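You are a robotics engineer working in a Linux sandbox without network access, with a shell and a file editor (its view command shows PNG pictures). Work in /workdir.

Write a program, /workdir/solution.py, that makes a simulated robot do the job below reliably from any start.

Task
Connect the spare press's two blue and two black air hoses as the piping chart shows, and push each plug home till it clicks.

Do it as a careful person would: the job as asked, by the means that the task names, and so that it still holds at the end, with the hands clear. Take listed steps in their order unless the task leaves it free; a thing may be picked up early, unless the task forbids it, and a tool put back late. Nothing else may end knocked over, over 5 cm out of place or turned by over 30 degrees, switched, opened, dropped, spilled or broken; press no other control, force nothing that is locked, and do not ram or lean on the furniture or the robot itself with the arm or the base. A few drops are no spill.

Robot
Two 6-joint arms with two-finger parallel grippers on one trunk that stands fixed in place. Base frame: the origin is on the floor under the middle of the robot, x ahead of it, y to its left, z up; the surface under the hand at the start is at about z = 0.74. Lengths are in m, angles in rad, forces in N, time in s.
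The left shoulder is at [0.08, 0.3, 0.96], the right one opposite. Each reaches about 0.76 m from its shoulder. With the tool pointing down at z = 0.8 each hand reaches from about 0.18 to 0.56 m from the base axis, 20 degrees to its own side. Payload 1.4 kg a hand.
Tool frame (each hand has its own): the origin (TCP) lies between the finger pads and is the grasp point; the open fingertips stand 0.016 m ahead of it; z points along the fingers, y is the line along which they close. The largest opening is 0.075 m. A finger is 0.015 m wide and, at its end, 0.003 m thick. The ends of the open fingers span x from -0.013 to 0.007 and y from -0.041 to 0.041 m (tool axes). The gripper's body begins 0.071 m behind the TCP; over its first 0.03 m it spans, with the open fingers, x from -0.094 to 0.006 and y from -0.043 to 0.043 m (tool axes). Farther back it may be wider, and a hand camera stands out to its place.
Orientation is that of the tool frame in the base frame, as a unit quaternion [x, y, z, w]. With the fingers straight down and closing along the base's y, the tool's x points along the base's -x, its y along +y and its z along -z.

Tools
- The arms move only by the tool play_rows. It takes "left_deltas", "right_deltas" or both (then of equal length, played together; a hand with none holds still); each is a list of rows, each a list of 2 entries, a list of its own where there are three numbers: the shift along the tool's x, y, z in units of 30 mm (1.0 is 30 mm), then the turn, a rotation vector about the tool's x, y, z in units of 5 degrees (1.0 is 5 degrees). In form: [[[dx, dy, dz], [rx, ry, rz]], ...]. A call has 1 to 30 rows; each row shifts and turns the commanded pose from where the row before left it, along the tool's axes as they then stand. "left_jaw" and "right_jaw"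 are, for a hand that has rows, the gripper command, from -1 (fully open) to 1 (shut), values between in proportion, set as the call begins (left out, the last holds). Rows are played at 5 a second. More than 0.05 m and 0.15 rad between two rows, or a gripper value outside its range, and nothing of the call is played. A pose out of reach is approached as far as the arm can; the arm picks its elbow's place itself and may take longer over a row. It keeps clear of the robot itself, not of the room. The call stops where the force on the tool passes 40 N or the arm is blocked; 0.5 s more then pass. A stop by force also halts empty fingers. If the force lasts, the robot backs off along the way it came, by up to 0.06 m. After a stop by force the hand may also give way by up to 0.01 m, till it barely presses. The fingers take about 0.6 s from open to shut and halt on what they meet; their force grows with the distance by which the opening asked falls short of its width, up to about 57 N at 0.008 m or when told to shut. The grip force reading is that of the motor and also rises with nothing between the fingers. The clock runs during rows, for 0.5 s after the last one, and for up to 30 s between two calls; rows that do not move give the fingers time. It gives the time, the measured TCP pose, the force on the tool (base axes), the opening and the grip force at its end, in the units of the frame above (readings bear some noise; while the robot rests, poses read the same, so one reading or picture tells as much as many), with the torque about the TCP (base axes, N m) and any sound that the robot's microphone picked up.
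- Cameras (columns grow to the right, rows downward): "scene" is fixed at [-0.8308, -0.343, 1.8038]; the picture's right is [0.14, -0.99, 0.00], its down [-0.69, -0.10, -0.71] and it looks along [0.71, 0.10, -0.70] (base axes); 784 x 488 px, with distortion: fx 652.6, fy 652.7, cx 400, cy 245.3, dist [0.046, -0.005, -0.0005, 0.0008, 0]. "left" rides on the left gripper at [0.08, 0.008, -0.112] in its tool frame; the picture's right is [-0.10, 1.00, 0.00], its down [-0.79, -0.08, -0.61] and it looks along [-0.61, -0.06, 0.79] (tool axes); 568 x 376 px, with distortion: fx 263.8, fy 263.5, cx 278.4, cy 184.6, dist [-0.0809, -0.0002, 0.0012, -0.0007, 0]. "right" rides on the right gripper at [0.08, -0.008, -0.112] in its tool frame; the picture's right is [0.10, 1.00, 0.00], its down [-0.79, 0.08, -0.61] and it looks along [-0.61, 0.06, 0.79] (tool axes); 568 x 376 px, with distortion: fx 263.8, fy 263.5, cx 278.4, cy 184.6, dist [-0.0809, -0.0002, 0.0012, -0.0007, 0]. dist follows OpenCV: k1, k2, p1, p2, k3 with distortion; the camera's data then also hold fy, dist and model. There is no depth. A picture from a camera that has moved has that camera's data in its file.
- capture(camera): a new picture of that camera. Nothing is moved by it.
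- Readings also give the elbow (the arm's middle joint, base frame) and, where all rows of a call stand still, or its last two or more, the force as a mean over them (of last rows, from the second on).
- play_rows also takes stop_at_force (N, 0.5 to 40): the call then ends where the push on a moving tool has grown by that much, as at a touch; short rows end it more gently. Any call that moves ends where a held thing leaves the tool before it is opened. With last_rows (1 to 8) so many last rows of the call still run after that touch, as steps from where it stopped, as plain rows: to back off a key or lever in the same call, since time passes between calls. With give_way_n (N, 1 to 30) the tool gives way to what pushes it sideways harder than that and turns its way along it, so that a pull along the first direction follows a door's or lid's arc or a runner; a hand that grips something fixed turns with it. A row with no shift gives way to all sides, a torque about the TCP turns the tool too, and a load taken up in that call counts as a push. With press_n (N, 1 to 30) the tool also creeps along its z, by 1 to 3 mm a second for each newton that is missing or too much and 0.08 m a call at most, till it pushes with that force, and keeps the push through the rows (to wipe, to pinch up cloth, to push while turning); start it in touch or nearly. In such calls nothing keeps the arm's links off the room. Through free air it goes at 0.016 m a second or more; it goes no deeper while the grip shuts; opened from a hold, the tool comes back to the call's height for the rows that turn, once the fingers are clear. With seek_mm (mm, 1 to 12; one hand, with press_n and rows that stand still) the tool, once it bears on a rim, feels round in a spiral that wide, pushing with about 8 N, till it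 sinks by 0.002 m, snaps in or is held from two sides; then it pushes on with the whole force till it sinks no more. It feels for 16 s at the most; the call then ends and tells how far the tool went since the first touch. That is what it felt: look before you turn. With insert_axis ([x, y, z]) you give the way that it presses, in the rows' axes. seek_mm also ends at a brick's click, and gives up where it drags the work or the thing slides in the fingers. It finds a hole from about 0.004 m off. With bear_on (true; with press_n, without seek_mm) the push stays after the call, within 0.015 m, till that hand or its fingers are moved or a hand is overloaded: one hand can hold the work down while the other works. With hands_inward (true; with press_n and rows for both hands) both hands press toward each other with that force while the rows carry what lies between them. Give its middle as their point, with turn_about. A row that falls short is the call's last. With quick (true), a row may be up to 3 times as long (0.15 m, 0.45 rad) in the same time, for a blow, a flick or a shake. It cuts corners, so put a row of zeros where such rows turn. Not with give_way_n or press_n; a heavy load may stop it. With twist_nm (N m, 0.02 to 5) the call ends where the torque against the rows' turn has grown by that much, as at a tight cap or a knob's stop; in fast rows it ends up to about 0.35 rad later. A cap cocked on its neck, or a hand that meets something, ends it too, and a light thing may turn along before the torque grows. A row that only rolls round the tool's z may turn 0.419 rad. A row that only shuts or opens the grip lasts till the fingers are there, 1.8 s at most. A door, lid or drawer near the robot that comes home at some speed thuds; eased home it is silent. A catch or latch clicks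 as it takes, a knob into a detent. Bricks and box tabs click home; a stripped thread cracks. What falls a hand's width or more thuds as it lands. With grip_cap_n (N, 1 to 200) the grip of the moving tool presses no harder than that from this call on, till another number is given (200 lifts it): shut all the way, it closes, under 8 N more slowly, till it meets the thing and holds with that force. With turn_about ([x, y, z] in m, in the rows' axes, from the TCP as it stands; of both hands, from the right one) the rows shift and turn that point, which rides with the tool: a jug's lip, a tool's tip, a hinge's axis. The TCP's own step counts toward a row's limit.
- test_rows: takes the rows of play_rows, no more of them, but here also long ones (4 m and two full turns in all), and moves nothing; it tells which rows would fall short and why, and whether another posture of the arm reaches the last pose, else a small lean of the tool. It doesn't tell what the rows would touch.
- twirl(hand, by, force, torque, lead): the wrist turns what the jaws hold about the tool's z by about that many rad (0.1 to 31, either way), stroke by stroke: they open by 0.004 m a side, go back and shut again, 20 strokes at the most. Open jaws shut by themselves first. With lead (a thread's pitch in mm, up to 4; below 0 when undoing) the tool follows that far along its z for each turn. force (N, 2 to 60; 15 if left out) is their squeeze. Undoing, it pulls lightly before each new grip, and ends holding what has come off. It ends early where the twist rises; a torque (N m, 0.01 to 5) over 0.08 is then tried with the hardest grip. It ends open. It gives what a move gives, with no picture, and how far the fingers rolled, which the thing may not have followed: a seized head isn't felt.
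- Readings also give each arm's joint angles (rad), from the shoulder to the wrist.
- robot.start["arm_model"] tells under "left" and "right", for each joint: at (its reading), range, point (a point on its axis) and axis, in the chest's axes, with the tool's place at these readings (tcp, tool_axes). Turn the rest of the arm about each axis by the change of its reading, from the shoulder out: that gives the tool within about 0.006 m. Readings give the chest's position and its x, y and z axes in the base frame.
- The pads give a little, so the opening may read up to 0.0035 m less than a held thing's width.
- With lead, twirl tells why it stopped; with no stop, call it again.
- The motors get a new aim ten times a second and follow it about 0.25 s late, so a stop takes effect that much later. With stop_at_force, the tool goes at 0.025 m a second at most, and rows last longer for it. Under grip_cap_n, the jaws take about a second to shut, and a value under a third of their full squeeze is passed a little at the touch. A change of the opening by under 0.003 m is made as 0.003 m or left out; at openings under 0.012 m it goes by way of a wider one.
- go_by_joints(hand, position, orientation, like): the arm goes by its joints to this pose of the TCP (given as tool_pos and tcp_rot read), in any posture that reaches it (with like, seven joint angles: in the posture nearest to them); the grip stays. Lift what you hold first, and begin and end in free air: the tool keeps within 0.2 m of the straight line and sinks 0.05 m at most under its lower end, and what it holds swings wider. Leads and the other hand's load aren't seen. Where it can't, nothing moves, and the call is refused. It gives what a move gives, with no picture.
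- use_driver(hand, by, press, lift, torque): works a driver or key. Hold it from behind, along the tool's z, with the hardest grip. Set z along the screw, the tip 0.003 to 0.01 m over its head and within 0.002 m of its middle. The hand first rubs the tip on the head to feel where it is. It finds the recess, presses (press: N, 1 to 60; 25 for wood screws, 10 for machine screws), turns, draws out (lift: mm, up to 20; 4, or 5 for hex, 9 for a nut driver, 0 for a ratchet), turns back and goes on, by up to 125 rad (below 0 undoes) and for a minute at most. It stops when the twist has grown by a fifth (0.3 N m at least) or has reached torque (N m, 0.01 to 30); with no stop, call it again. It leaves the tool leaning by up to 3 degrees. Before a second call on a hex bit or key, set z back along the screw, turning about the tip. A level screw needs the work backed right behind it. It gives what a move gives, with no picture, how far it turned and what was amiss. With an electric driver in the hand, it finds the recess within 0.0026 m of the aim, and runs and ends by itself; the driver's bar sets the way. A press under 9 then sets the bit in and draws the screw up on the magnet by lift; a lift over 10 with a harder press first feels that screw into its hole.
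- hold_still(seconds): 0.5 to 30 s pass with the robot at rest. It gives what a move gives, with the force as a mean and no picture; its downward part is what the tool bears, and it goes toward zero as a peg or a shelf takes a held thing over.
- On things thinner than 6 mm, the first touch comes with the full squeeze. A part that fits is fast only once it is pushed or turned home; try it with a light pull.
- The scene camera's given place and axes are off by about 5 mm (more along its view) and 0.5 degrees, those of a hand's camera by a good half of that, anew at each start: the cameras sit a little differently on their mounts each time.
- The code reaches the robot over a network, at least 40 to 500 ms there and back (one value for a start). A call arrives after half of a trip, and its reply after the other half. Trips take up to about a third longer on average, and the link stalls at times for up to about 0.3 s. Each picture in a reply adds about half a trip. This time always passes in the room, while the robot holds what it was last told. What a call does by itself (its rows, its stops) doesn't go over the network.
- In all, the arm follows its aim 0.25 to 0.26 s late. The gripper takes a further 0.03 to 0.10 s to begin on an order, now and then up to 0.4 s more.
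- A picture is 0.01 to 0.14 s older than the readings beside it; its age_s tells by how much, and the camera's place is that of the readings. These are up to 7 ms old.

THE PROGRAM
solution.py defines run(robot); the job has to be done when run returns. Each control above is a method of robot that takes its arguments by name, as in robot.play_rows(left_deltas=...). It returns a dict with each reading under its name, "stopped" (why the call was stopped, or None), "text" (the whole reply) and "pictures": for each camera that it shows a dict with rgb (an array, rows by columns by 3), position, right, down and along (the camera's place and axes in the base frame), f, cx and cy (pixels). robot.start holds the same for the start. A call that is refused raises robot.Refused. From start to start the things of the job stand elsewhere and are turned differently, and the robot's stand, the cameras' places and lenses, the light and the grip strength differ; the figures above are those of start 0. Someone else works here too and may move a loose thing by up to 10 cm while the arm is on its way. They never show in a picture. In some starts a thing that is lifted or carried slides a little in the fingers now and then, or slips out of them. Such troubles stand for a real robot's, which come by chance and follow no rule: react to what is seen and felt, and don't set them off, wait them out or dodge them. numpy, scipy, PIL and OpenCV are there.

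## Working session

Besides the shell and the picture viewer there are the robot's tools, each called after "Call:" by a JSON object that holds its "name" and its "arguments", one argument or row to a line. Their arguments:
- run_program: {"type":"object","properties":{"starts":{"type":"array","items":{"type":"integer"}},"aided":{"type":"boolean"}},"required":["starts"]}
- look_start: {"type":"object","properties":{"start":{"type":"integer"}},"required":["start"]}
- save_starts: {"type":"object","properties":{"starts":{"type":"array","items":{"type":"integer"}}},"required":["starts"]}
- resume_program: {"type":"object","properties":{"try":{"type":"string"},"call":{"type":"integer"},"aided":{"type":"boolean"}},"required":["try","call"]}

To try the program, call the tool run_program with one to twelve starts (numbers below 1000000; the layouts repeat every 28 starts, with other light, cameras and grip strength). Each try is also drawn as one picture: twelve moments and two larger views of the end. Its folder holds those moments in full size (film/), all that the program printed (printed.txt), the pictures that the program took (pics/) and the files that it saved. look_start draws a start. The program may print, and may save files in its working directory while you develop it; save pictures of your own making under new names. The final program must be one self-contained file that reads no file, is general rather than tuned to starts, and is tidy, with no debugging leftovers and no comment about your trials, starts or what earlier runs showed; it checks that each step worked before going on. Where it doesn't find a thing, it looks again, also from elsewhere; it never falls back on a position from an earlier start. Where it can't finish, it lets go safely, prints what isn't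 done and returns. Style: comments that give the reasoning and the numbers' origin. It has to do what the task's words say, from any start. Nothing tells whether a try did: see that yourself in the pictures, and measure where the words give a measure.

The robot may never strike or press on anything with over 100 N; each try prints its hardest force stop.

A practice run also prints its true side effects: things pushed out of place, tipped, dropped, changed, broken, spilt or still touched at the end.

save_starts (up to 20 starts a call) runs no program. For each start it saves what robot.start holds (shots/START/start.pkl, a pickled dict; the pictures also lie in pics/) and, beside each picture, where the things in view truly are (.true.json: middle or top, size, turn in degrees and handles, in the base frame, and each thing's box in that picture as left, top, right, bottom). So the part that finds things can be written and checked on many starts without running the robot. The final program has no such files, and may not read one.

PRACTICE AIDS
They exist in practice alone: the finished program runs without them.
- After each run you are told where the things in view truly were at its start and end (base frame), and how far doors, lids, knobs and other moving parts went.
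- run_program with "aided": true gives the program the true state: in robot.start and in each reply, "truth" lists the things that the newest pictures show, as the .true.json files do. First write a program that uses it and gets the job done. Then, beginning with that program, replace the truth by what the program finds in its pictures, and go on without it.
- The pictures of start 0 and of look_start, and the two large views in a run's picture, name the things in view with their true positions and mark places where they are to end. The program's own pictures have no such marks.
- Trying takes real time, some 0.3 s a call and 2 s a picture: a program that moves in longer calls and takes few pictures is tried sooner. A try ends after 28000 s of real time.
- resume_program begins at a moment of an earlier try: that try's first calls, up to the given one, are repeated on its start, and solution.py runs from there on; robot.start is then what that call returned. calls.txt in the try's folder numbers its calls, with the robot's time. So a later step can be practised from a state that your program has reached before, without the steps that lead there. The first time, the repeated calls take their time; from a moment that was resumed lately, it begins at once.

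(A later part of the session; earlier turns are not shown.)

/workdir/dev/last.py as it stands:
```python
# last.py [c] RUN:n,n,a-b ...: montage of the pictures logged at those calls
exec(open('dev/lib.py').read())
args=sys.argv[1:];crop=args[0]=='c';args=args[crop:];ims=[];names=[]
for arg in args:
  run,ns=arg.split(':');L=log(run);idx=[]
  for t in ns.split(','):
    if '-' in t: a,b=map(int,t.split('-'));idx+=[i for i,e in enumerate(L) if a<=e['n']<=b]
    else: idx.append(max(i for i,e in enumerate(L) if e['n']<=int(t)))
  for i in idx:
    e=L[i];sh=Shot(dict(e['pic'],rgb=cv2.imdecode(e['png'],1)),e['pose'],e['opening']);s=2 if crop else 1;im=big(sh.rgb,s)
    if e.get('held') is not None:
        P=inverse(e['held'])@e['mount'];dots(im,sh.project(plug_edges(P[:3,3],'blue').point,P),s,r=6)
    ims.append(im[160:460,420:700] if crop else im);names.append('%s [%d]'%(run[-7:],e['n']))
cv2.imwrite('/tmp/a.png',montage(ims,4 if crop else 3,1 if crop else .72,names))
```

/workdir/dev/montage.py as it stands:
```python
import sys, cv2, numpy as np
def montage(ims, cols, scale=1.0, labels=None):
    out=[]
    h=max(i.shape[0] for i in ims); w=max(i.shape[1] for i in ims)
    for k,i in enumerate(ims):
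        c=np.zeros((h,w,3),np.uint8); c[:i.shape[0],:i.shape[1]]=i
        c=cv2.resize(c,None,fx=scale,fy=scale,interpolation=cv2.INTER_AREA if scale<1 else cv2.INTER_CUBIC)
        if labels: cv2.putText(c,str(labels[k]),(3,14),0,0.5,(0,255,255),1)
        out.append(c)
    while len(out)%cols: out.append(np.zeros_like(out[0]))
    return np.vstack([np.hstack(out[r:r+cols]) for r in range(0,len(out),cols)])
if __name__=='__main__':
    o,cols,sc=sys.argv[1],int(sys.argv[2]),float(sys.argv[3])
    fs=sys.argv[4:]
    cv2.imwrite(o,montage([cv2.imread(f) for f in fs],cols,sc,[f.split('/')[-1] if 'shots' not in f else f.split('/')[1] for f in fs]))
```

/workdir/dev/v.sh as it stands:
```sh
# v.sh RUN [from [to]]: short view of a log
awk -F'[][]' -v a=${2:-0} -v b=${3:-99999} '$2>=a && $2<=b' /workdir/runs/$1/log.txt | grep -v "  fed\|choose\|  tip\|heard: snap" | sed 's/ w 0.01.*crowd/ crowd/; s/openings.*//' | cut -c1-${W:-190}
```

View /tmp/a.png

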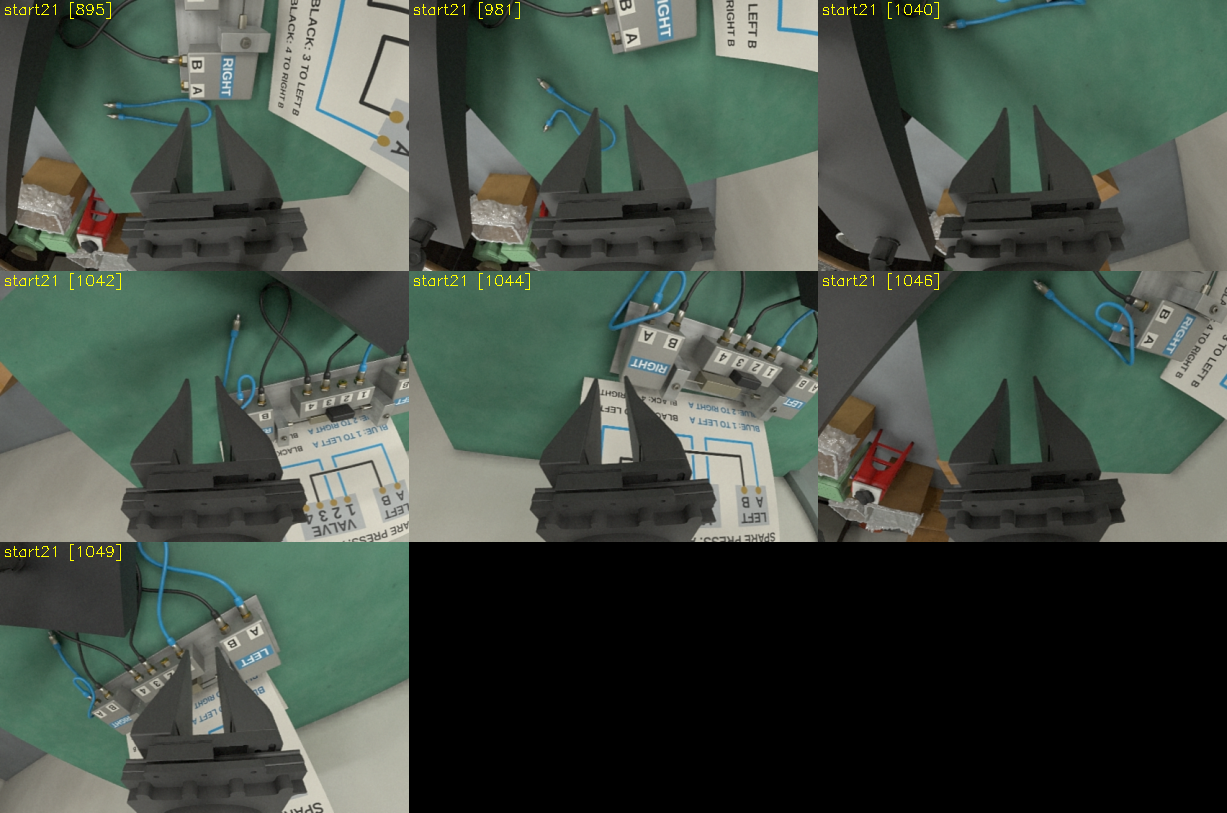

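```bash
cd /workdir && awk -F'[][]' '$2>=1765 && $2<=1910' runs/048_start14/log.txt | grep -av "choose" | cut -c1-170 | grep -av "  tip.*\(1[89][0-9][0-9]\)xx" | head -40; python3 dev/last.py 048_start14:1776,1779-1800 && echo ok
```

```text
[1766]   tip [-0.1  0.8 -0.5] [0. 0.]   true [-1.2 -2.3  0.6] dir [-1.  2.] press [ 337. -487.]
[1768]   tip [-0.2  3.8 -0.6] [1. 1.]   true [-1.7  0.5  0.9] dir [-2.  3.] press [ 337. -487.]
[1769]   tip [-0.2  3.8 -0.7] [1. 1.]   true [-1.7  0.5  0.9] dir [-2.  3.] press [ 337. -487.]
[1771]   tip [-0.3  5.5 -0.4] [1. 1.]   true [-2.2  3.3  0.9] dir [-3.  3.] press [ 337. -487.]
[1773]   tip [-0.2  6.  -0.4] [1. 1.]   true [-1.5  3.4  0.6] dir [-1.  2.] press [ 337. -487.]
[1775]   tip [-0.1  6.9  0.9] [1. 2.]   true [1.2 5.5 0.6] dir [ 5. -1.] press [ 338. -488.]
[1776]    > ['heard: snap']
[1776]   pushes 4:1.6/-0 11:5.9/-0 15:5.6/-0 16:6.0/-0 18:9.2/1 19:41.1/5
[1789] scan u(122,-221,174)0.6
[1789] take blue (148,-149,155) right flip 1 pitch -10 roll 0 crowd 0.76
[1789]   PINCH 0.06
[1801]   touch True [ 1.2 -1.5 11. ]
[1802]   w 0.0044
[1802] lay (308,-250,-119) (False,)
[1805]    > ['heard: pop']
[1828] scan u(355,-161,-52)0.5
[1828] take blue (355,-161,-52) right flip 0 pitch 12 roll 0 crowd 0.46
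[1859]  held [-9.1  0.1 12.1] tilt -0.3 true (0, 0.787) w 0.0123 bias [-0.9 -0.   0.7] faces [ 15. -15.] crowd 0.03
[1859] seat 2
[1862]   tip [  1.8 -14.5  49. ] [-0. -0.]   true [  1.9 -16.9  49.9] dir [-0.  0.] press [ 344. -499.]
[1864]   tip [  2.  -14.1  23.3] [ 0. -0.]   true [  2.3 -15.5  23.9] dir [1. 0.] press [ 344. -499.]
[1866]   tip [  1.1 -13.5   0.1] [-0.  0.]   true [  0.8 -15.5   0.6] dir [ 1. -1.] press [ 344. -499.]
[1870]   tip [-1.  -6.   0.1] [-0. -0.]   true [-1.1 -7.7  1.9] dir [1. 0.] press [ 344. -499.]
[1874]   tip [-0.8 -4.5  0.8] [-0. -0.]   true [-0.4 -5.6  1.6] dir [ 1. -1.] press [ 344. -499.]
[1878]   tip [ 0.6 -3.8  0.7] [ 0. -0.]   true [ 1.  -5.6  1.9] dir [1. 0.] press [ 344. -499.]
[1883]   fed [ 0.2  2.5 -0.6]
[1885]   tip [-0.4  2.6 -0.4] [-0. -1.]   true [-0.3  1.5  1.2] dir [1. 1.] press [ 344. -499.]
[1887]   tip [-0.5  5.8 -0.4] [0. 1.]   true [-0.2  4.3  0.6] dir [ 1. -1.] press [ 344. -499.]
[1888]   tip [-0.5  5.8 -0.3] [0. 1.]   true [-0.2  4.3  0.6] dir [ 1. -1.] press [ 344. -499.]
[1890]   tip [-0.4  6.9 -0.3] [0. 1.]   true [-0.2  5.7  0.6] dir [ 1. -1.] press [ 344. -499.]
[1891]    > ['heard: snap']
[1891]   pushes 4:4.5/-0 11:9.3/0 15:6.8/-1 16:11.3/0
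[1904] SETBACK a plug has come out ['_run_module_as_main', '_run_code', '<module>', 'run', 'work'] openings [0.0198, 0.0204]
ok
```

View /tmp/a.png

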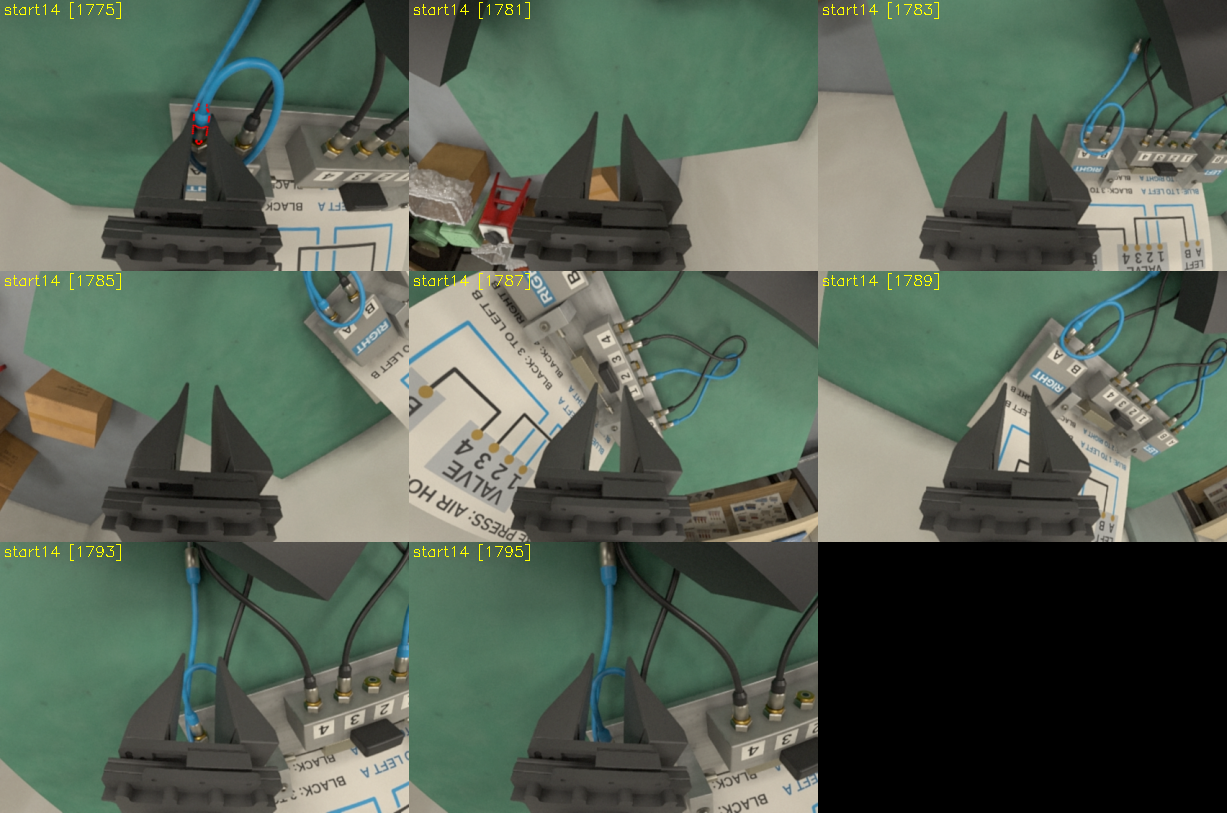

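```bash
cd /workdir && cat > dev/s.sh <<'E'
# s.sh RUN [from [to]]: one line for each grip
awk -F'[][]' -v a=${2:-0} -v b=${3:-99999} '$2>=a && $2<=b' /workdir/runs/$1/log.txt | grep -a "\] take\|\] lay\|\] seat\|SETBACK\|PINCH\|heard\|shoved" | sed "s/openings.*//; s/\['run.*//; s/\['[a-z_]*', .*//; s/ flip 0//; s/ roll 0//; s/ pitch / p/; s/ crowd / c/; s/SETBACK/!!/; s/(False,)/low/; s/(True,)//; s/ *> \['heard: \([a-z]*\).*/ \1/; s/ moved.*//; s/the plug //" | awk '/take|shoved/{printf "\n%s",$0;next}{sub(/^\[[0-9]*\] */,"");printf " | %s",$0}'; echo
E
sh dev/s.sh 048_start14; sh dev/s.sh 048_start18
```

```text
[39] take blue (270,-216,-173) right p18 roll -10 c0.94 | !! is not where it was 
[67] take blue (270,-215,-173) right p24 c0.96 | !! the fingers hold no plug, or more than one 
[199] take blue (269,-215,-173) right p12 roll -10 c1.10
[298] shoved RIGHT A 0.03 F 18.5331
[321] shoved LEFT A 0.0224 F 20.2322
[349] shoved RIGHT A 0.0146 F 20.2815
[357] take black (-356,-38,4) right p12 c0.44 | lay (441,-39,-59) 
[416] take black (426,-39,-47) right p12 c0.02 | seat RIGHT B | snap
[484] take black (251,-69,-23) right p12 c1.08 | seat 4 | !! does not go into port 4  | lay (359,-200,-74) low
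[568] take black (352,-202,-83) right p12 c0.04 | seat 4 | !! does not go into port 4  | lay (399,-240,-90) low
[643] take black (351,-219,-90) right p12 c0.05 | seat 4 | snap
[695] take black (-401,10,-8) right p24 c0.39 | seat LEFT B | !! sits badly in the fingers  | lay (-360,-39,-14) low
[772] take blue (215,-190,141) right flip 1 p-10 c0.67 | !! does not show in the fingers  | lay (359,-200,150) low
[837] take blue (284,-167,139) right flip 1 p12 c0.04 | lay (-280,-39,-15) 
[900] take blue (-280,-41,-8) right p12 c0.20 | seat LEFT A | !! does not go into port LEFT A  | lay (-280,-120,14) low
[1001] take blue (-279,-117,28) right p6 c0.17 | seat LEFT A | !! does not go into port LEFT A  | lay (-280,-119,29) low
[1111] take blue (-277,-123,32) right p12 c0.01 | seat LEFT A | snap
[1169] take blue (-326,-282,80) right p12 c1.08 | seat 1 | !! sits badly in the fingers  | lay (-280,-120,45) low
[1224] take blue (-276,-128,34) right p18 c0.14 | seat 1 | snap
[1288] take blue (494,-100,-112) right p12 c0.24 | seat RIGHT A | !! sits badly in the fingers  | lay (479,-119,-119) low
[1355] take black (-342,-158,9) right p12 c0.27 | seat LEFT B | snap
[1425] take black (-292,-188,66) right p12 c0.03 | seat 3 | snap
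[1493] take blue (455,-98,-113) right p12 c0.41 | seat RIGHT A | !! the arm fell short  | lay (439,-120,-90) low
[1572] take blue (247,-202,152) right flip 1 p-10 c0.01 | lay (479,-80,14) 
[1614] take blue (478,-284,-171) right p12 c0.17 | seat RIGHT A | !! sits badly in the fingers  | lay (439,-240,-150) low
[1669] take blue (437,-228,-151) right p12 c0.48 | seat RIGHT A | !! the arm fell short  | lay (439,-240,-150) low
[1727] take blue (427,-215,-130) right p12 c0.31 | seat RIGHT A | snap
[1789] take blue (148,-149,155) right flip 1 p-10 c0.76 | PINCH 0.06 | lay (308,-250,-119) low | pop
[1828] take blue (355,-161,-52) right p12 c0.46 | seat 2 | snap | !! a plug has come out 
[1925] !! no plug can be taken 
[1942] !! no plug can be taken 

[37] take blue (265,-123,-144) right p18 c0.74
[133] shoved RIGHT A 0.03 F 21.3971
[158] shoved LEFT A 0.0268 F 24.21
[166] take black (-363,-127,-5) right p12 c0.18 | lay (442,-1,-45) 
[225] take black (438,15,-9) right p12 c0.00 | seat RIGHT B | !! does not go into port RIGHT B  | lay (439,-120,-14) low
[342] take black (436,-122,-2) right p12 c0.34 | seat RIGHT B | snap
[423] take black (133,-191,9) right p0 roll 10 c0.13 | PINCH 0.132 | lay (245,-185,-59) low | pop
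[462] take black (244,-49,-19) right p12 c0.00 | seat 4 | !! does not go into port 4  | lay (359,-200,-75) low
[531] take black (341,-205,-61) right p6 c0.01 | !! does not show in the fingers  | lay (359,-240,-90) low
[578] take black (341,-242,-68) right p6 c0.00 | seat 4 | snap
[636] take black (-424,-43,-6) right p18 roll 10 c0.46 | lay (-318,-40,15) 
[707] take black (-327,-45,32) right p12 c0.00 | seat LEFT B | snap
[783] take black (-297,-192,69) right p12 c0.00 | seat 3 | snap
[842] take blue (267,-344,-166) right p12 c0.34 | lay (-359,-40,0) 
[891] take blue (-359,-47,-1) right p12 c0.07 | seat LEFT A | snap
[954] take blue (-313,-189,60) right p12 c0.00 | seat 1 | snap
[1015] take blue (420,-132,-95) right p12 c0.35 | lay (358,1,-44) 
[1087] take blue (348,-252,-140) right p12 c0.03 | lay (359,-79,-29) 
[1135] take blue (332,-265,-141) right p12 roll -10 c0.00 | lay (359,0,-14) 
[1181] take blue (243,42,49) right p12 c0.23 | PINCH 0.17 | !! the fingers hold no hose, or more than one 
[1228] take blue (257,-6,-17) right p12 c0.19 | PINCH 0.17 | lay (484,-67,29) 
[1270] take blue (393,97,0) right p6 c0.20 | seat RIGHT A | snap
[1337] take blue (361,-273,-153) right p12 c0.10 | seat 2 | snap | !! a plug has come out 
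[1414] take black (213,-80,2) right p6 roll 10 c0.00 | PINCH 0.06 | lay (-180,-240,90) low
[1461] take black (-136,-228,99) right p0 c1.05 | seat RIGHT B | !! the arm fell short  | lay (-200,-280,104) low | !! stopped in row 1 (right hand): the arm was blocked; the commanded pose is now the measured one  | lay (-240,-240,75) low
[1536] take black (-93,-212,97) right p0 c2.01 | !! is not where it was 
[1564] take black (-92,-206,112) right p6 c1.89 | seat RIGHT B | !! the arm fell short  | lay (-200,-280,104) low
[1626] take black (-109,-153,63) right p12 c1.09 | PINCH 0.06 | lay (-180,-240,90) low | pop
[1666] take black (-36,-159,-101) right flip 1 p-10 c0.00 | PINCH 0.084 | !! the hose is not where it was 
[1693] take black (-94,-195,47) right p-10 c1.03 | PINCH 0.132 | lay (-112,-205,104) low | pop
[1739] take black (-132,-224,157) right p18 c1.26 | PINCH 0.06 | lay (339,-159,-90) low | pop
[1785] take black (-79,-118,81) right p-10 c0.04 | !! there is no room for the hand 
[1811] take black (240,-170,-84) right p-10 c1.07 | lay (-239,-200,90) low
[1859] !! no plug can be taken 
[1878] !! no plug can be taken 
[1896] !! no plug can be taken 
[1915] !! no plug can be taken 
[1933] !! no plug can be taken 
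[1952] !! no plug can be taken 
```

```bash
cd /workdir && cat dev/maps.py; grep -n "HOSE_LENGTH\b.*=\|LEG\b.*=" src/*.py | head -3; python3 dev/maps.py 048_start18:225,423,1015,1087,1135,1181,1270,1337 && echo ok
```

```text
# maps.py RUN:n,n,... ...: ground maps as they stood after those calls
exec(open('dev/lib.py').read())
ims=[];names=[]
for arg in sys.argv[1:]:
  run,ns=arg.split(':');L=log(run);b=Bench(FakeRobot(0))
  idx=[max(i for i,e in enumerate(L) if e['n']<=n) for n in eval('['+ns+']')]
  for i,e in enumerate(L[:max(idx)+1]):
    if e['place'] is None or e.get('held') is not None: continue
    b.place=e['place'];b.plugged=e['plugged']
    if any(0<=k-i<16 for k in idx): b.note_table(shot_of(e))
    if i in idx:
        im=draw_ground(b,crop=False)
        for p in b.loose:
            path,bend=b.trace(p);c=(255,0,255) if bend>0 else (0,255,255)
            for x in np.c_[cells_of(path[24::3])]: cv2.circle(im,(int(x[1]),int(x[0])),1,c,-1)
            x=cells_of(apply(p.pose,(.035,0,0)));cv2.circle(im,(int(x[1]),int(x[0])),2,c,-1)
        u,v=np.meshgrid(np.arange(-.66,.66,.0025),np.arange(.24,-.42,-.0025))
        ims.append(im[cells_of(apply(b.press,np.dstack([u,v,0*u])))]);names.append('%s [%d]'%(run,e['n']))
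cv2.imwrite('/tmp/a.png',montage(ims,2,1.1,names))
src/35_plug.py:9:HOSE_LENGTH, LEG = 0.38, 0.2  # between its plugs, and from a plug's middle to its bend
src/60_plan.py:140:            cost += 40 * (np.linalg.norm(frames[:, :3, 3] - LEG * frames[:, :3, 0] - bend_at, axis=1) - 0.06).clip(0)
ok
```

View /tmp/a.png

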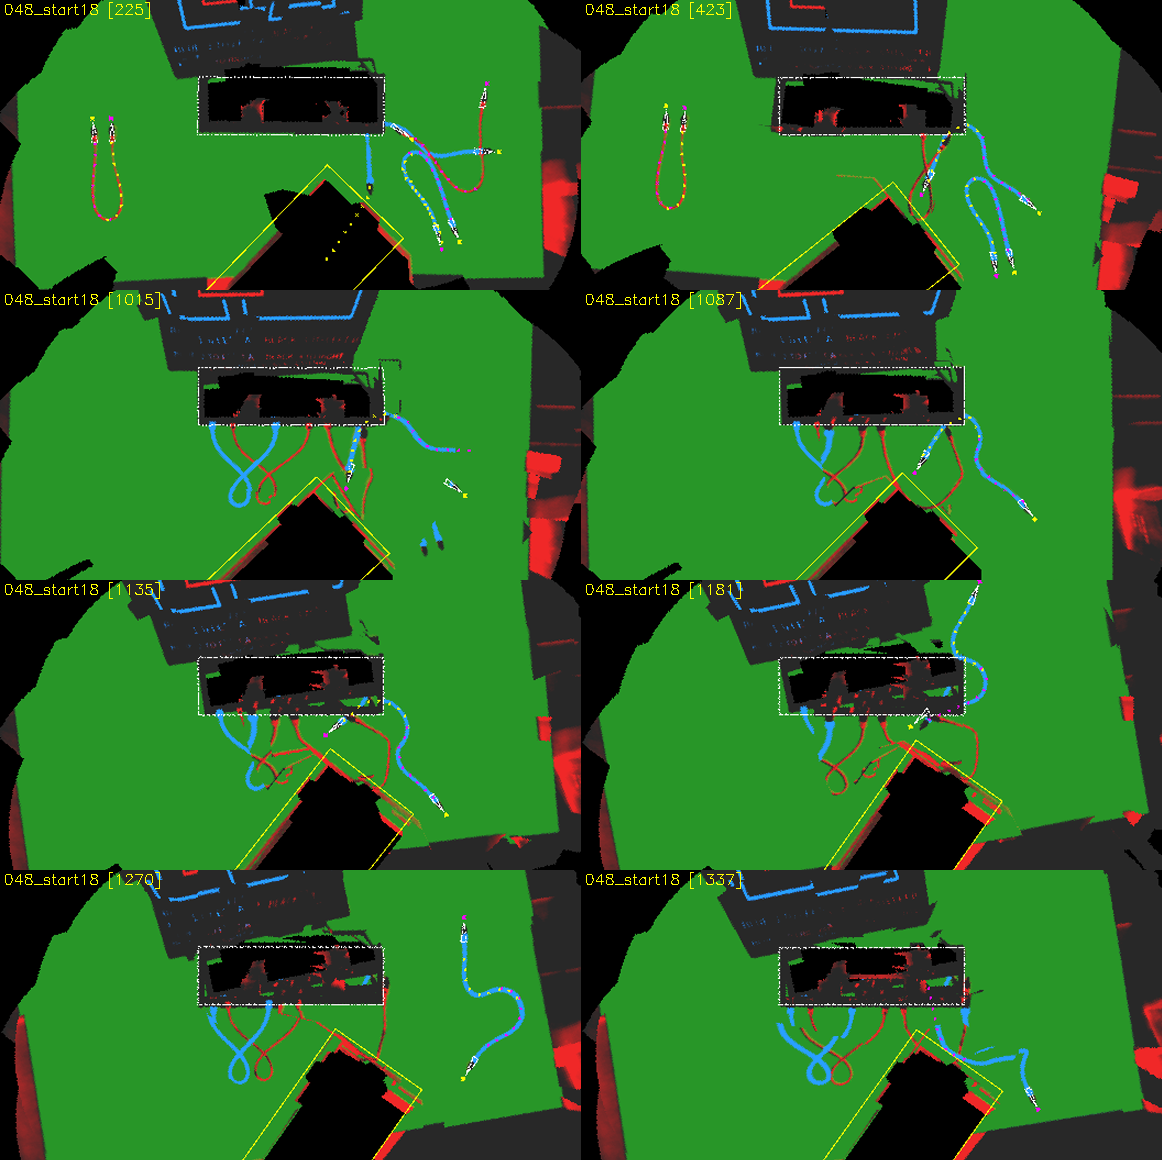

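```bash
cd /workdir && for r in "712 738" "1185 1194" "1306 1325" "1512 1541" "1630 1638" "1685 1695"; do set -- $r; awk -F'[][]' -v a=$1 -v b=$2 '$2>=a && $2<=b' runs/048_start14/log.txt | grep -av "choose\|scan" | sed 's/ press \[.*//; s/openings.*//; s/ w 0.01.*crowd/ crowd/' | cut -c1-200; echo; done
```

```text
[713]   touch True [ 2.1  1.6 -7.8]
[731]  held [-3.2 -0.7  8.9] tilt 4.0 true (5, 0.784) crowd 0.00
[731] seat LEFT B
[734]   tip [  5.1 -18.7  46.7] [ 0. -2.]   true [  4.4 -16.2  43.6] dir [-0. -1.]
[736]   tip [-2.4 -8.6 27.6] [-0.  0.]   true [-1.9 -5.2 24.6] dir [2. 2.]
[738]   tip [  1.2 -13.1   0. ] [-0. -0.]   true [ 0.1 -8.4 -2.8] dir [1. 1.]
[738] SETBACK the plug sits badly in the fingers ['work', 'step', 'bring', 'seat', 'line_up'] 

[1187]  held [-7.3  0.1 11.6] tilt -4.2 true (-3, 0.785) crowd 0.33
[1187] seat 1
[1190]   tip [-0.5 -8.6 54.7] [-0.  0.]   true [  0.9 -11.5  56.6] dir [3. 2.]
[1192]   tip [  2.3 -10.1  24.5] [1. 0.]   true [  2.6 -11.5  26.6] dir [4. 2.]
[1194]   SLID [ 0.  -1.  -0.7 -3.5 -0.2  3. ]
[1194]   tip [  1.8 -15.4   2.1] [1. 1.]   true [  1.  -12.9   0.6] dir [3. 2.]
[1194] SETBACK the plug sits badly in the fingers ['work', 'step', 'bring', 'seat', 'line_up'] 

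[1318]  held [-5.5 -0.2 11.3] tilt -0.8 true (1, 0.785) crowd 0.18
[1318] seat RIGHT A
[1321]   SLID [ 0.   0.3 -0.6 -1.2  0.3  0.6]
[1321]   tip [  0.  -14.   43.1] [ 1. -1.]   true [  0.9 -15.   43.6] dir [3. 2.]
[1323]   tip [ -0.6 -16.   21.7] [-0. -1.]   true [  0.6 -16.4  21.6] dir [2. 2.]
[1325]   SLID [ 0.  -4.1 -0.2  0.4  0.   0.3]
[1325]   tip [  0.5 -12.7   1. ] [1. 4.]   true [  0.8 -13.6  -0.1] dir [3. 3.]
[1325] SETBACK the plug sits badly in the fingers ['work', 'step', 'bring', 'seat', 'line_up'] 

[1533]  held [-4.1 -0.6  6.2] tilt -14.4 true (-15, 0.786) crowd 0.01
[1533] seat RIGHT A
[1536]   tip [ 4.6 -4.7 48. ] [ 2. -1.]   true [ 4.2 -3.5 46.6] dir [ 2. -1.]
[1538]   tip [ 2.3 -2.5 26.9] [-0.  0.]   true [ 1.9 -0.7 24.9] dir [ 0. -0.]
[1539]    > ["right hand out of reach, approached as far as the arm can: row 2 (row 2: the arm would meet the robot's body; short by 0.006 m and 0.0 rad)"]
[1541]    > ["right hand out of reach, approached as far as the arm can: row 1 (row 1: the arm would meet the robot's body; short by 0.008 m and 0.0 rad)"]
[1541] SETBACK the arm fell short ['bring', 'seat', 'approach', 'follow'] 

[1630]  held [-4.3 -0.1 11.3] tilt -1.4 true (0, 0.785) crowd 0.09
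[1630] seat RIGHT A
[1634]   tip [ -0.6 -10.3  48.7] [1. 0.]   true [ -1.7 -12.9  49.6] dir [-2.  2.]
[1636]   tip [ -0.3 -11.4  26.3] [-0.  0.]   true [ -1.3 -13.6  27.6] dir [-3.  2.]
[1638]   SLID [  0.  -13.9  -0.9  -0.6   0.4   2.1]
[1638]   tip [ -0.8 -14.2   6.9] [ 1. 14.]   true [ -2.3 -15.1   0.6] dir [-2.  2.]
[1638] SETBACK the plug sits badly in the fingers ['work', 'step', 'bring', 'seat', 'line_up'] 

[1686]  held [-7.  -0.2 11.6] tilt -15.4 true (-16, 0.784) crowd 0.09
[1686] seat RIGHT A
[1690]   tip [-1.6 -4.5 45.4] [ 1. -1.]   true [-2.2 -8.7 46.9] dir [ 1. -0.]
[1692]   tip [-1.8 -2.2 26.8] [-1. -0.]   true [-1.7 -5.8 28.2] dir [-1.  1.]
[1693]    > ["right hand out of reach, approached as far as the arm can: row 2 (row 2: the arm would meet the robot's body; short by 0.005 m and 0.017 rad)"]
[1695]    > ["right hand out of reach, approached as far as the arm can: row 1 (row 1: the arm would meet the robot's body; short by 0.007 m and 0.0 rad)"]
[1695] SETBACK the arm fell short ['bring', 'seat', 'approach', 'follow'] 
```

```bash
cd /workdir && cat src/35_plug.py; grep -a SLID runs/048_start*/log.txt | sed 's/runs.048_//; s/.log.txt//'
```

```text
# ---------------------------------------------------------------- plugs and hoses
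# A plug's frame: x runs to its nose, z up, and the origin is the middle of its 40 mm.

TIP, COLLAR_END, PLUG_R, NOSE_R, HOSE_R = 0.02, -0.0077, 5.85 * MM, 2.2 * MM, 2.9 * MM  # from close pictures
CONE = (-0.022, 3.3 * MM), (-0.0165, PLUG_R)  # between the hose and the collar
LYING_Z = TABLE + 0.007
HOSE_LENGTH, LEG = 0.38, 0.2  # between its plugs, and from a plug's middle to its bend
COLOURS = ('blue', 'black')
# How far off a guess at a plug's frame may be: in roll, tilt and heading, then along, across and in height.
LYING = np.array([1e-4, 5 * DEG, 8 * DEG, 5 * MM, 5 * MM, 0.5 * MM])
PINCHED = np.array([1e-4, 5 * DEG, 2 * DEG, 3 * MM, 1 * MM, 0.5 * MM])
SLID = np.array([1e-4, 8 * DEG, 1 * DEG, 5 * MM, 0.5 * MM, 5 * MM])


def materials(shot):
    """For each pixel, how much it looks like the table, blue, black or bare metal.

    Colours are taken relative to the grey gripper and in logarithms, which holds in shadows too. The
    table has green about 0.46 over red (less in its sheen), and a blue hose has blue 0.3 over green.
    """
    logs = np.log(blur(shot.rgb, 0.6) + 4)
    logs -= np.median(logs[cv2.erode((~shot.free).astype(np.uint8), np.ones((15, 15))) > 0], axis=0)
    r, g, b = logs.transpose(2, 0, 1)
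    plain = cv2.erode(((g - r > 0.2) & (g - b > 0.03) & shot.free).astype(np.float32), np.ones((3, 3)))

    def on_table(a, usual):
        return (blur(a * plain, 8) + 1e-3 * usual) / (blur(plain, 8) + 1e-3)

    grey, bluish = 1 - rescale((g - r) / on_table(g - r, 0.46), 0.4, 0.8), rescale(b - g, -0.04, 0.16)
    light = g - on_table(g, 0.85)
    table, blue = (1 - grey) * (1 - bluish), (1 - grey) * bluish
    black = (1 - rescale(light, -0.6, -0.2)) * np.maximum(grey, 0.5) * (1 - blue)
    # Another hose may lie beside a plug, but not far from open table.
    clear = np.maximum(table, 0.6 * np.maximum(blue, black) * rescale(blur(table, 8), 0.35, 0.55))
    return {'table': table, 'blue': blue, 'black': black, 'clear': clear,
            'metal': grey * rescale(light, -0.55, -0.1),
            'blue edge': 0.5 * np.exp(light) * (np.exp(b - g) - np.exp(r - g)), 'black edge': -0.6 * np.minimum(np.exp(light), 1.1), 'metal edge': r - g}


def patch(xs, ys):
    return np.array([(x, y, 0) for x in xs for y in ys]) * MM


# Where a plug's parts show in a cut through its axis (mm), and how much each counts.
PARTS = [('metal', patch((-2, 1.5, 5, 8), (-3.5, 0, 3.5)), 2.0),
         ('metal', patch((13, 16), (0,)), 0.5),
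         ('colour', patch((-16, -13, -10), (-3.5, 0, 3.5)), 2.0),
         ('colour', patch((-21, -25, -29, -33), (0,)), 1.0),
         ('clear', patch((26, 31), (-2, 2)), 0.5)]
PARTS += [('clear', np.vstack([patch((-14, -7, 0, 7), (10 * s,)), patch((-25, -31, 17, 21), (7.5 * s,))]), 1.2) for s in (-1, 1)]


def plug_score(shot, colour, frames):
    """How much a plug at each frame is like the picture, from 0 to 1; a missing part spoils it."""
    total, poses = 0, np.linalg.inv(frames) @ shot.pose
    # Seen at a slant, the skin of the thick parts shows beyond the cut.
    skin = unit(poses[:, None, :3, 3] * [0, 1, 1]) * 4 * MM
    for part, points, weight in PARTS:
        uv = shot.project(points + skin * (len(points) > 8), poses)
        values = np.where(shot.shows(uv), sample(shot.maps[colour if part == 'colour' else part], uv), 0.5)
        total = total + weight * np.log(0.05 + 0.95 * values.mean(1))
    return np.exp(total / sum(weight for _, _, weight in PARTS))


def spot_plugs(shot, places, ground, least=0.76):
    """The plugs that lie at any of the places (a grid), given what material shows at each."""
    metal = blur(ground['metal'], 1.2)
    likely = (metal > 0.35) & (blur(ground['table'], 5) > 0.35) & (metal >= cv2.dilate(metal, np.ones((3, 3))) - 0.1)
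    found = []
    for colour in COLOURS:
        here = places[likely & (cv2.dilate(blur(ground[colour], 1.2), np.ones((13, 13))) > 0.4)]
        if not len(here):
            continue
        headings = np.arange(0, 360, 15)[:, None] * DEG
        frames = frame(spin(2, headings), here - 3 * MM * level(headings)).reshape(-1, 4, 4)
        scores = plug_score(shot, colour, frames)
        while scores.max() > least - 0.1:
            best = frames[scores.argmax()]
            scores[(np.linalg.norm(frames[:, :3, 3] - best[:3, 3], axis=1) < 0.01) & (frames[:, :3, 0] @ best[:3, 0] > 0.3)] = 0
            for step in (2, 1, 1, 0.5):
                moves = np.array([(0, 0, 4 * DEG * a, x * MM, y * MM, 0) for a in (0, -1, 1) for x in (0, -1, 1) for y in (0, -1, 1)])
                tried = best @ twist(moves * step)
                fits = plug_score(shot, colour, tried)
                best = tried[fits.argmax()]
            found.append((colour, best, fits.max()))
    kept = []
    for colour, place, score in sorted(found, key=lambda plug: -plug[2]):
        spine = patch((-14, -6, 2, 10), (0,))
        if score < least or any(np.linalg.norm(apply(place, spine)[:, None] - apply(other.pose, spine), axis=2).min() < 0.009
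                                for other in kept):
            continue
        # A hose that passes something bright may score fairly, but has not a plug's outline.
        if score > 0.9 or fit_plug(shot, colour, shot.pose, place, LYING)[1] > 0.52:
            kept.append(Plug(shot, colour, place, score))
    return kept


def plug_edges(eye, colour):
    """The outline of a plug as seen from the eye, and the line between its collar and its metal."""
    edges, top = Edges(), unit(eye * [0, 1, 1])
    side, x = np.cross(top, (1, 0, 0)), np.array([1.0, 0, 0])
    for s in (side, -side):
        for back, front, radius, kind, count in ((-0.028, -0.024, HOSE_R, colour, 2), (CONE[1][0], COLLAR_END, PLUG_R, colour, 5),
                                                 (-0.005, 0.01, PLUG_R, 'metal', 5), (TIP - 0.004, TIP, NOSE_R, 'metal', 3)):
            edges.line(back * x + radius * s, front * x + radius * s, s, f'{kind} edge', count)
        (back, thin), (front, thick) = CONE
        turn = np.clip((thick - thin) / (front - back) * (eye[0] - front) / (eye @ top), -0.8, 0.8)
        out = turn * top + np.sqrt(1 - turn ** 2) * s
        edges.line(back * x + thin * out, front * x + thick * out, s, f'{colour} edge', 4)
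    for angle in np.linspace(-0.8, 0.8, 7):
        out = np.cos(angle) * top + np.sin(angle) * side
        point, along = COLLAR_END * x + PLUG_R * out, np.cross(out, x) * MM
        edges.line(point - along, point + along, x, f'{colour} edge', 1)
    ahead = unit(np.cross(side, eye - TIP * x))
    ahead *= np.sign(ahead[0])
    for angle in (-0.5, -0.17, 0.17, 0.5):  # the tip is round
        out = np.cos(angle) * ahead + np.sin(angle) * side
        point, along = (TIP - NOSE_R) * x + NOSE_R * out, np.cross(out, eye) * MM
        edges.line(point - along, point + along, out, 'metal edge', 1)
    return edges.done()


def cone_shift(shot, colour, pose):
    """How much wider than expected the plug's cone shows (pixels), which tells that it lies farther back.

    Light and blur widen the hose behind it alike, so that is taken off.
    """
    edges = plug_edges(pose[:3, 3], colour)
    rear = edges.point[:, 0] < CONE[1][0]
    found, normal, _ = find_edges(shot, pose, edges, rear, shot.maps, 4)
    wider, hose = ((found - shot.project(edges.point[rear], pose)) * normal).sum(1), edges.point[rear, 0] < CONE[0][0]
    return wider[~hose].mean() - wider[hose].mean()


def fit_plug(shot, colour, camera, guess, spread, reaches=(4, 3, 2, 1.5)):
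    """The plug's frame from its outline, and the share of the outline that was found."""
    pose = expected = inverse(guess) @ camera
    for reach in reaches:
        edges = plug_edges(pose[:3, 3], colour)
        pose, _, use, hit = fit_edges(shot, pose, edges, lambda pose: shot.shows(shot.project(edges.point, pose)),
                                      shot.maps, (reach,), expected, np.diag(np.square(spread)), inverse(expected))
    return camera @ inverse(pose), hit.sum() / max(use.sum(), 20)


class Plug:
    """A loose plug as last seen, with the best places for the fingers beside it."""

    back, slack = 0.0, HOSE_LENGTH

    def __init__(self, shot, colour, pose, score):
        self.shot, self.colour, self.pose, self.score = shot, colour, pose, score
        offsets, self.faces, self.crowding = np.arange(8, 21), [], 0
        for s in (1, -1):
            uv = shot.project(apply(pose, patch(range(-18, 7, 3), s * offsets) - 3 * MM * UP))
            taken = np.where(shot.shows(uv), 1 - sample(shot.maps['table'], uv), 0.1).reshape(-1, len(offsets))
            taken = np.sort(taken, axis=0)[-4:].mean(0)
            # A fingertip needs 3 mm and some play; what lies between it and the plug would be pinched along.
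            costs = [taken[i:i + 6].mean() + 0.5 * taken[1:i + 1].max(initial=0) + 0.015 * (6 - i) for i in range(7)]
            self.faces.append(s * (offsets[np.argmin(costs)] + 1) * MM)
            self.crowding += min(costs)

    @property
    def place(self):
        return self.pose[:3, 3]

    @property
    def bend(self):
        """About where the middle of its hose lies."""
        return apply(self.pose, (-LEG, 0, 0))


class Stretch:
    """A piece of hose that is taken in place of its plug, which lies that far along it."""

    faces, score = (0.013, -0.013), 1

    def __init__(self, colour, pose, far, crowding):
        self.colour, self.pose, self.place, self.crowding = colour, pose, pose[:3, 3], crowding
        self.back = min(far + TIP, 0.17)  # behind the plug, as far as the hose is straight
        self.slack = HOSE_LENGTH - far  # to its other plug
start12:[165]   SLID [-0.  -2.1  0.2  0.3  0.   0.2]
start14:[1194]   SLID [ 0.  -1.  -0.7 -3.5 -0.2  3. ]
start14:[1321]   SLID [ 0.   0.3 -0.6 -1.2  0.3  0.6]
start14:[1325]   SLID [ 0.  -4.1 -0.2  0.4  0.   0.3]
start14:[1638]   SLID [  0.  -13.9  -0.9  -0.6   0.4   2.1]
start18:[1483]   SLID [-0.   0.8  0.4  2.1  0.4  4.2]
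start18:[1586]   SLID [-0.  -1.1 -0.8  2.2 -0.6 -0.9]
start21:[191]   SLID [  0.  -18.9   0.   -2.3   0.    5.7]
start21:[945]   SLID [-0.  -8.7  0.1 -1.2  0.4  1.9]
start24:[555]   SLID [  0.  -20.3   0.3   2.1   0.2   3.1]
start24:[557]   SLID [ 0.  12.8  0.3 -1.2  0.1 -2. ]
start24:[807]   SLID [-0.  -3.3 -0.1 -1.1  0.1  1.5]
start24:[809]   SLID [-0.  -0.1 -0.1  2.6 -0.2 -2.4]
start24:[1270]   SLID [-0.  -2.5 -0.2  3.7  0.1 -1.7]
start24:[1272]   SLID [-0.  -2.4 -0.3  2.1 -0.  -0.9]
start8:[241]   SLID [  0.  -10.1   0.6  -1.2  -0.4   3. ]
start8:[243]   SLID [ 0.   6.1  0.   0.4  0.5 -1.9]
```

```bash
cd /workdir && python3 dev/last.py c 048_start14:1187,1194,1318,1325,1630,1638 048_start24:552,555 && echo ok
```

```text
ok
```

View /tmp/a.png

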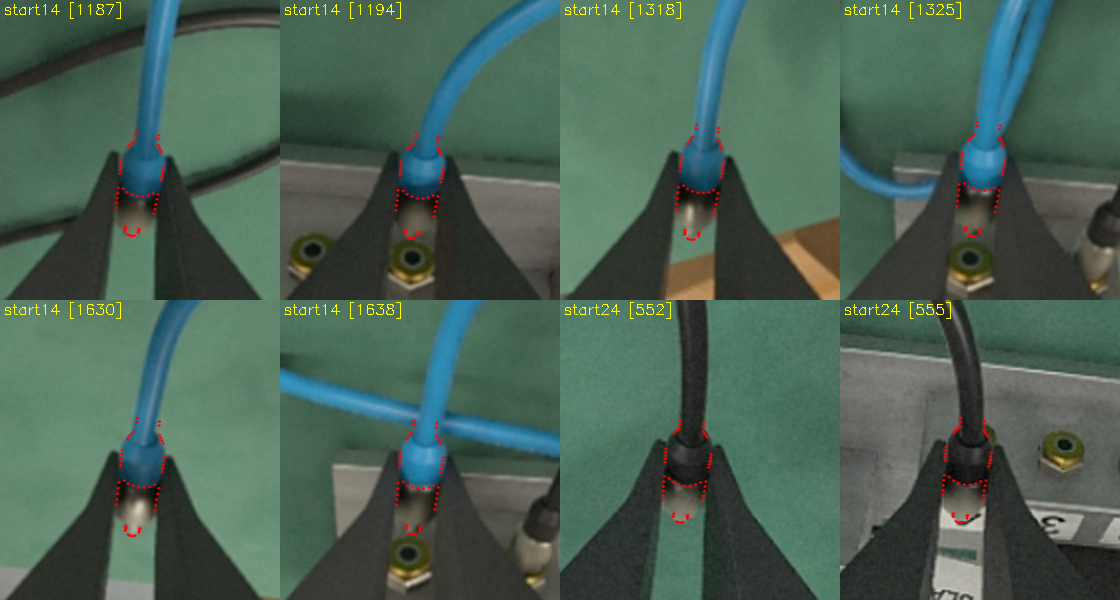

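```bash
cd /workdir && sed -n '/^class Edges/,$p' src/20_cam.py | sed -n '1,75p'; cat dev/lib.py | sed -n 1,40p | cut -c1-200
```

```text
class Edges:
    """Points on a thing's edges, each with the edge's direction, its outer side and its kind."""

    def __init__(self):
        self.rows, self.kinds = [], []

    def line(self, a, b, outward, kind, count):
        a, b = np.array(a, float), np.array(b, float)
        for t in (np.arange(count) + 1) / (count + 1):
            self.rows.append([a + (b - a) * t, unit(b - a), outward])
            self.kinds.append(kind)

    def done(self):
        self.point, self.along, self.outward = np.array(self.rows, float).transpose(1, 0, 2)
        self.kind = np.array(self.kinds)
        return self


def find_edges(shot, pose, edges, use, maps, reach):
    """Looks across each edge, up to reach pixels, for the steepest fall of its kind's map."""
    X = edges.point[use]
    uv = shot.project(X, pose)
    normal = unit(shot.project(X + edges.along[use] * 1e-4, pose) - uv)[:, ::-1] * [1, -1]
    normal *= np.sign(((shot.project(X + edges.outward[use] * 1e-4, pose) - uv) * normal).sum(1))[:, None]
    steps = np.arange(-reach - 1, reach + 1.01, 0.5)
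    profile = np.zeros((len(X), len(steps)))
    for kind in set(edges.kind[use]):
        rows = edges.kind[use] == kind
        profile[rows] = sample(maps[kind], uv[rows, None] + normal[rows, None] * steps[:, None])
    fall, steps = profile[:, :-2] - profile[:, 2:], steps[1:-1]
    i, j = np.arange(len(X)), (fall * np.exp(-0.5 * (steps / reach) ** 2))[:, 1:-1].argmax(1) + 1
    before, peak, after = fall[i, j - 1], fall[i, j], fall[i, j + 1]
    offset = steps[j] + np.clip(0.25 * (before - after) / np.minimum(before + after - 2 * peak, -1e-6), -0.5, 0.5)
    return uv + normal * offset[:, None], normal, peak


def fit_edges(shot, pose, edges, usable, maps, reaches, expected, spread, pivot=np.eye(4)):
    """Moves the camera's frame till the edges lie on the picture's.

    expected and spread (6 x 6 covariance, of moves about the pivot frame) are what is known beforehand.
    Returns the frame, what the edges alone tell of it (inverse covariance), and which edges were
    looked for and were found.
    """
    def move(x):
        return pivot @ twist(x) @ inverse(pivot)

    nudges, prior = move(np.vstack([np.zeros(6), 1e-5 * np.eye(6)])), np.linalg.inv(spread)
    for reach in reaches:
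        use = usable(pose)
        found, normal, strength = find_edges(shot, pose, edges, use, maps, reach)
        for _ in range(3):
            miss = ((shot.project(edges.point[use], pose @ nudges) - found) * normal).sum(-1)
            J, miss = (miss[1:] - miss[0]).T / 1e-5, miss[0]
            # Neighbouring points err together, so each counts as good to 0.7 pixels only.
            weight = rescale(strength, 0.02, 0.06) / (1 + (3 * miss / reach) ** 2) / 0.7 ** 2
            info = J.T @ (J * weight[:, None])
            pull = J.T @ (weight * miss) + prior @ untwist(inverse(expected @ pivot) @ pose @ pivot)
            pose = pose @ move(-np.linalg.solve(info + prior, pull))
    hit = use.copy()
    hit[use] = (np.abs(miss) < 0.8) & (strength > 0.03)
    return pose, info, use, hit


def spread_of(angle, length):
    return np.diag(np.repeat([angle, length], 3) ** 2)


def finger_edges(opening):
    edges = Edges()
    for s in (-1, 1):
        inner = s * opening / 2
        for (z0, t0, far0), (z1, t1, far1) in zip(FINGER[1:5], FINGER[2:6]):
            edges.line((FINGER_BACK, inner + s * t0, z0), (FINGER_BACK, inner + s * t1, z1), (0, s, 0), 'hand', 6)
            if z1 > -0.03:
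                edges.line((far0, inner + s * FINGER_RIM, z0), (far1, inner + s * FINGER_RIM, z1), (0, -s, 0), 'hand', 6)
# loads all parts of the program into one namespace for offline work
import glob,pickle,sys,json,time
sys.path.insert(0,'/workdir/dev')
for _f in sorted(glob.glob('/workdir/src/*.py')): exec(compile(open(_f).read(),_f,'exec'))
from montage import montage
np.set_printoptions(precision=4,suppress=True,linewidth=200)
def start(s): return pickle.load(open(f'/workdir/shots/{s}/start.pkl','rb'))
def truth(s):
    out=[]
    for c in ('scene','left','right'):
        for t in json.load(open(f'/workdir/shots/{s}/pics/000_{c}.true.json'))['things']:
            if not any(t['name']==o['name'] and t['centre']==o['centre'] for o in out): out.append(t)
    return out
def find(tr,name): return [t for t in tr if t['name']==name]
def pressT(t): return frame(spin(2,t['yaw']*DEG),[t['centre'][0],t['centre'][1],.74])
def plugdir(t): y=(t['yaw']-90)*DEG;s=np.sin(t['tilt']*DEG);return np.array([np.cos(y)*s,np.sin(y)*s,-np.cos(t["tilt"]*DEG)])
def readT(r,h): return frame(Rotation.from_quat(r[h+'_tcp_rot']).as_matrix(),r[h+'_tool_pos'])
def camT(p): return frame(np.array([p['right'],p['down'],p['along']]).T,p['position'])
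def dots(im,uv,s,col=(0,0,255),r=10):
    for u in (np.asarray(uv).reshape(-1,2)+.5)*s-.5:
        if np.isfinite(u).all() and np.abs(u).max()<1e4: cv2.circle(im,tuple((u*8).round().astype(int)),r,col,-1,cv2.LINE_AA,3)
    return im
def big(rgb,s,g=.8): return cv2.resize((255*(rgb[:,:,::-1]/255.)**g).astype(np.uint8),None,fx=s,fy=s,interpolation=cv2.INTER_CUBIC)
def log(run):
    L=pickle.load(open(glob.glob(f'/workdir/runs/{run}/log.pkl')[0],'rb'))
    for e in L:
        for k in ('pose','mount'): e[k][:3,:3]=Rotation.from_matrix(e[k][:3,:3]).as_matrix()
    return L
def shot_of(e,pose=None):
    sh=Shot(dict(e['pic'],rgb=cv2.imdecode(e['png'],1)),e['pose'] if pose is None else pose,e['opening']);sh.mask_hand(e['mount']);sh.view=e['view'];sh.maps=materials(sh);return sh

def draw_ground(b,tr=None,sc=1,crop=True):
    g=b.ground;im=np.dstack([g['blue']*255+g['seen']*40,g['table']*110+g['seen']*40+g['blue']*120,g['black']*200+g['seen']*40]).clip(0,255).astype(np.uint8)
    def poly(X,c): cv2.polylines(im,[np.c_[cells_of(X)][:,::-1].astype(np.int32)],True,c,1)
    for lo,hi in PRESS_BOXES[:1]: poly(apply(b.press,[(lo[0],lo[1],0),(hi[0],lo[1],0),(hi[0],hi[1],0),(lo[0],hi[1],0)]),(255,255,255))
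    lo,hi=PLATFORM;poly(np.array([(lo[0],lo[1],0),(hi[0],lo[1],0),(hi[0],hi[1],0),(lo[0],hi[1],0)]),(0,255,255))
    for p in b.loose: poly(apply(p.pose,patch((-20,),(-6,6)).tolist()+[(.025,0,0)]),(255,255,255))
    if not crop: return im
    return cv2.resize(im[::-1,::-1][50:-80,60:-60],None,fx=sc,fy=sc,interpolation=cv2.INTER_AREA)
class FakeRobot:
```

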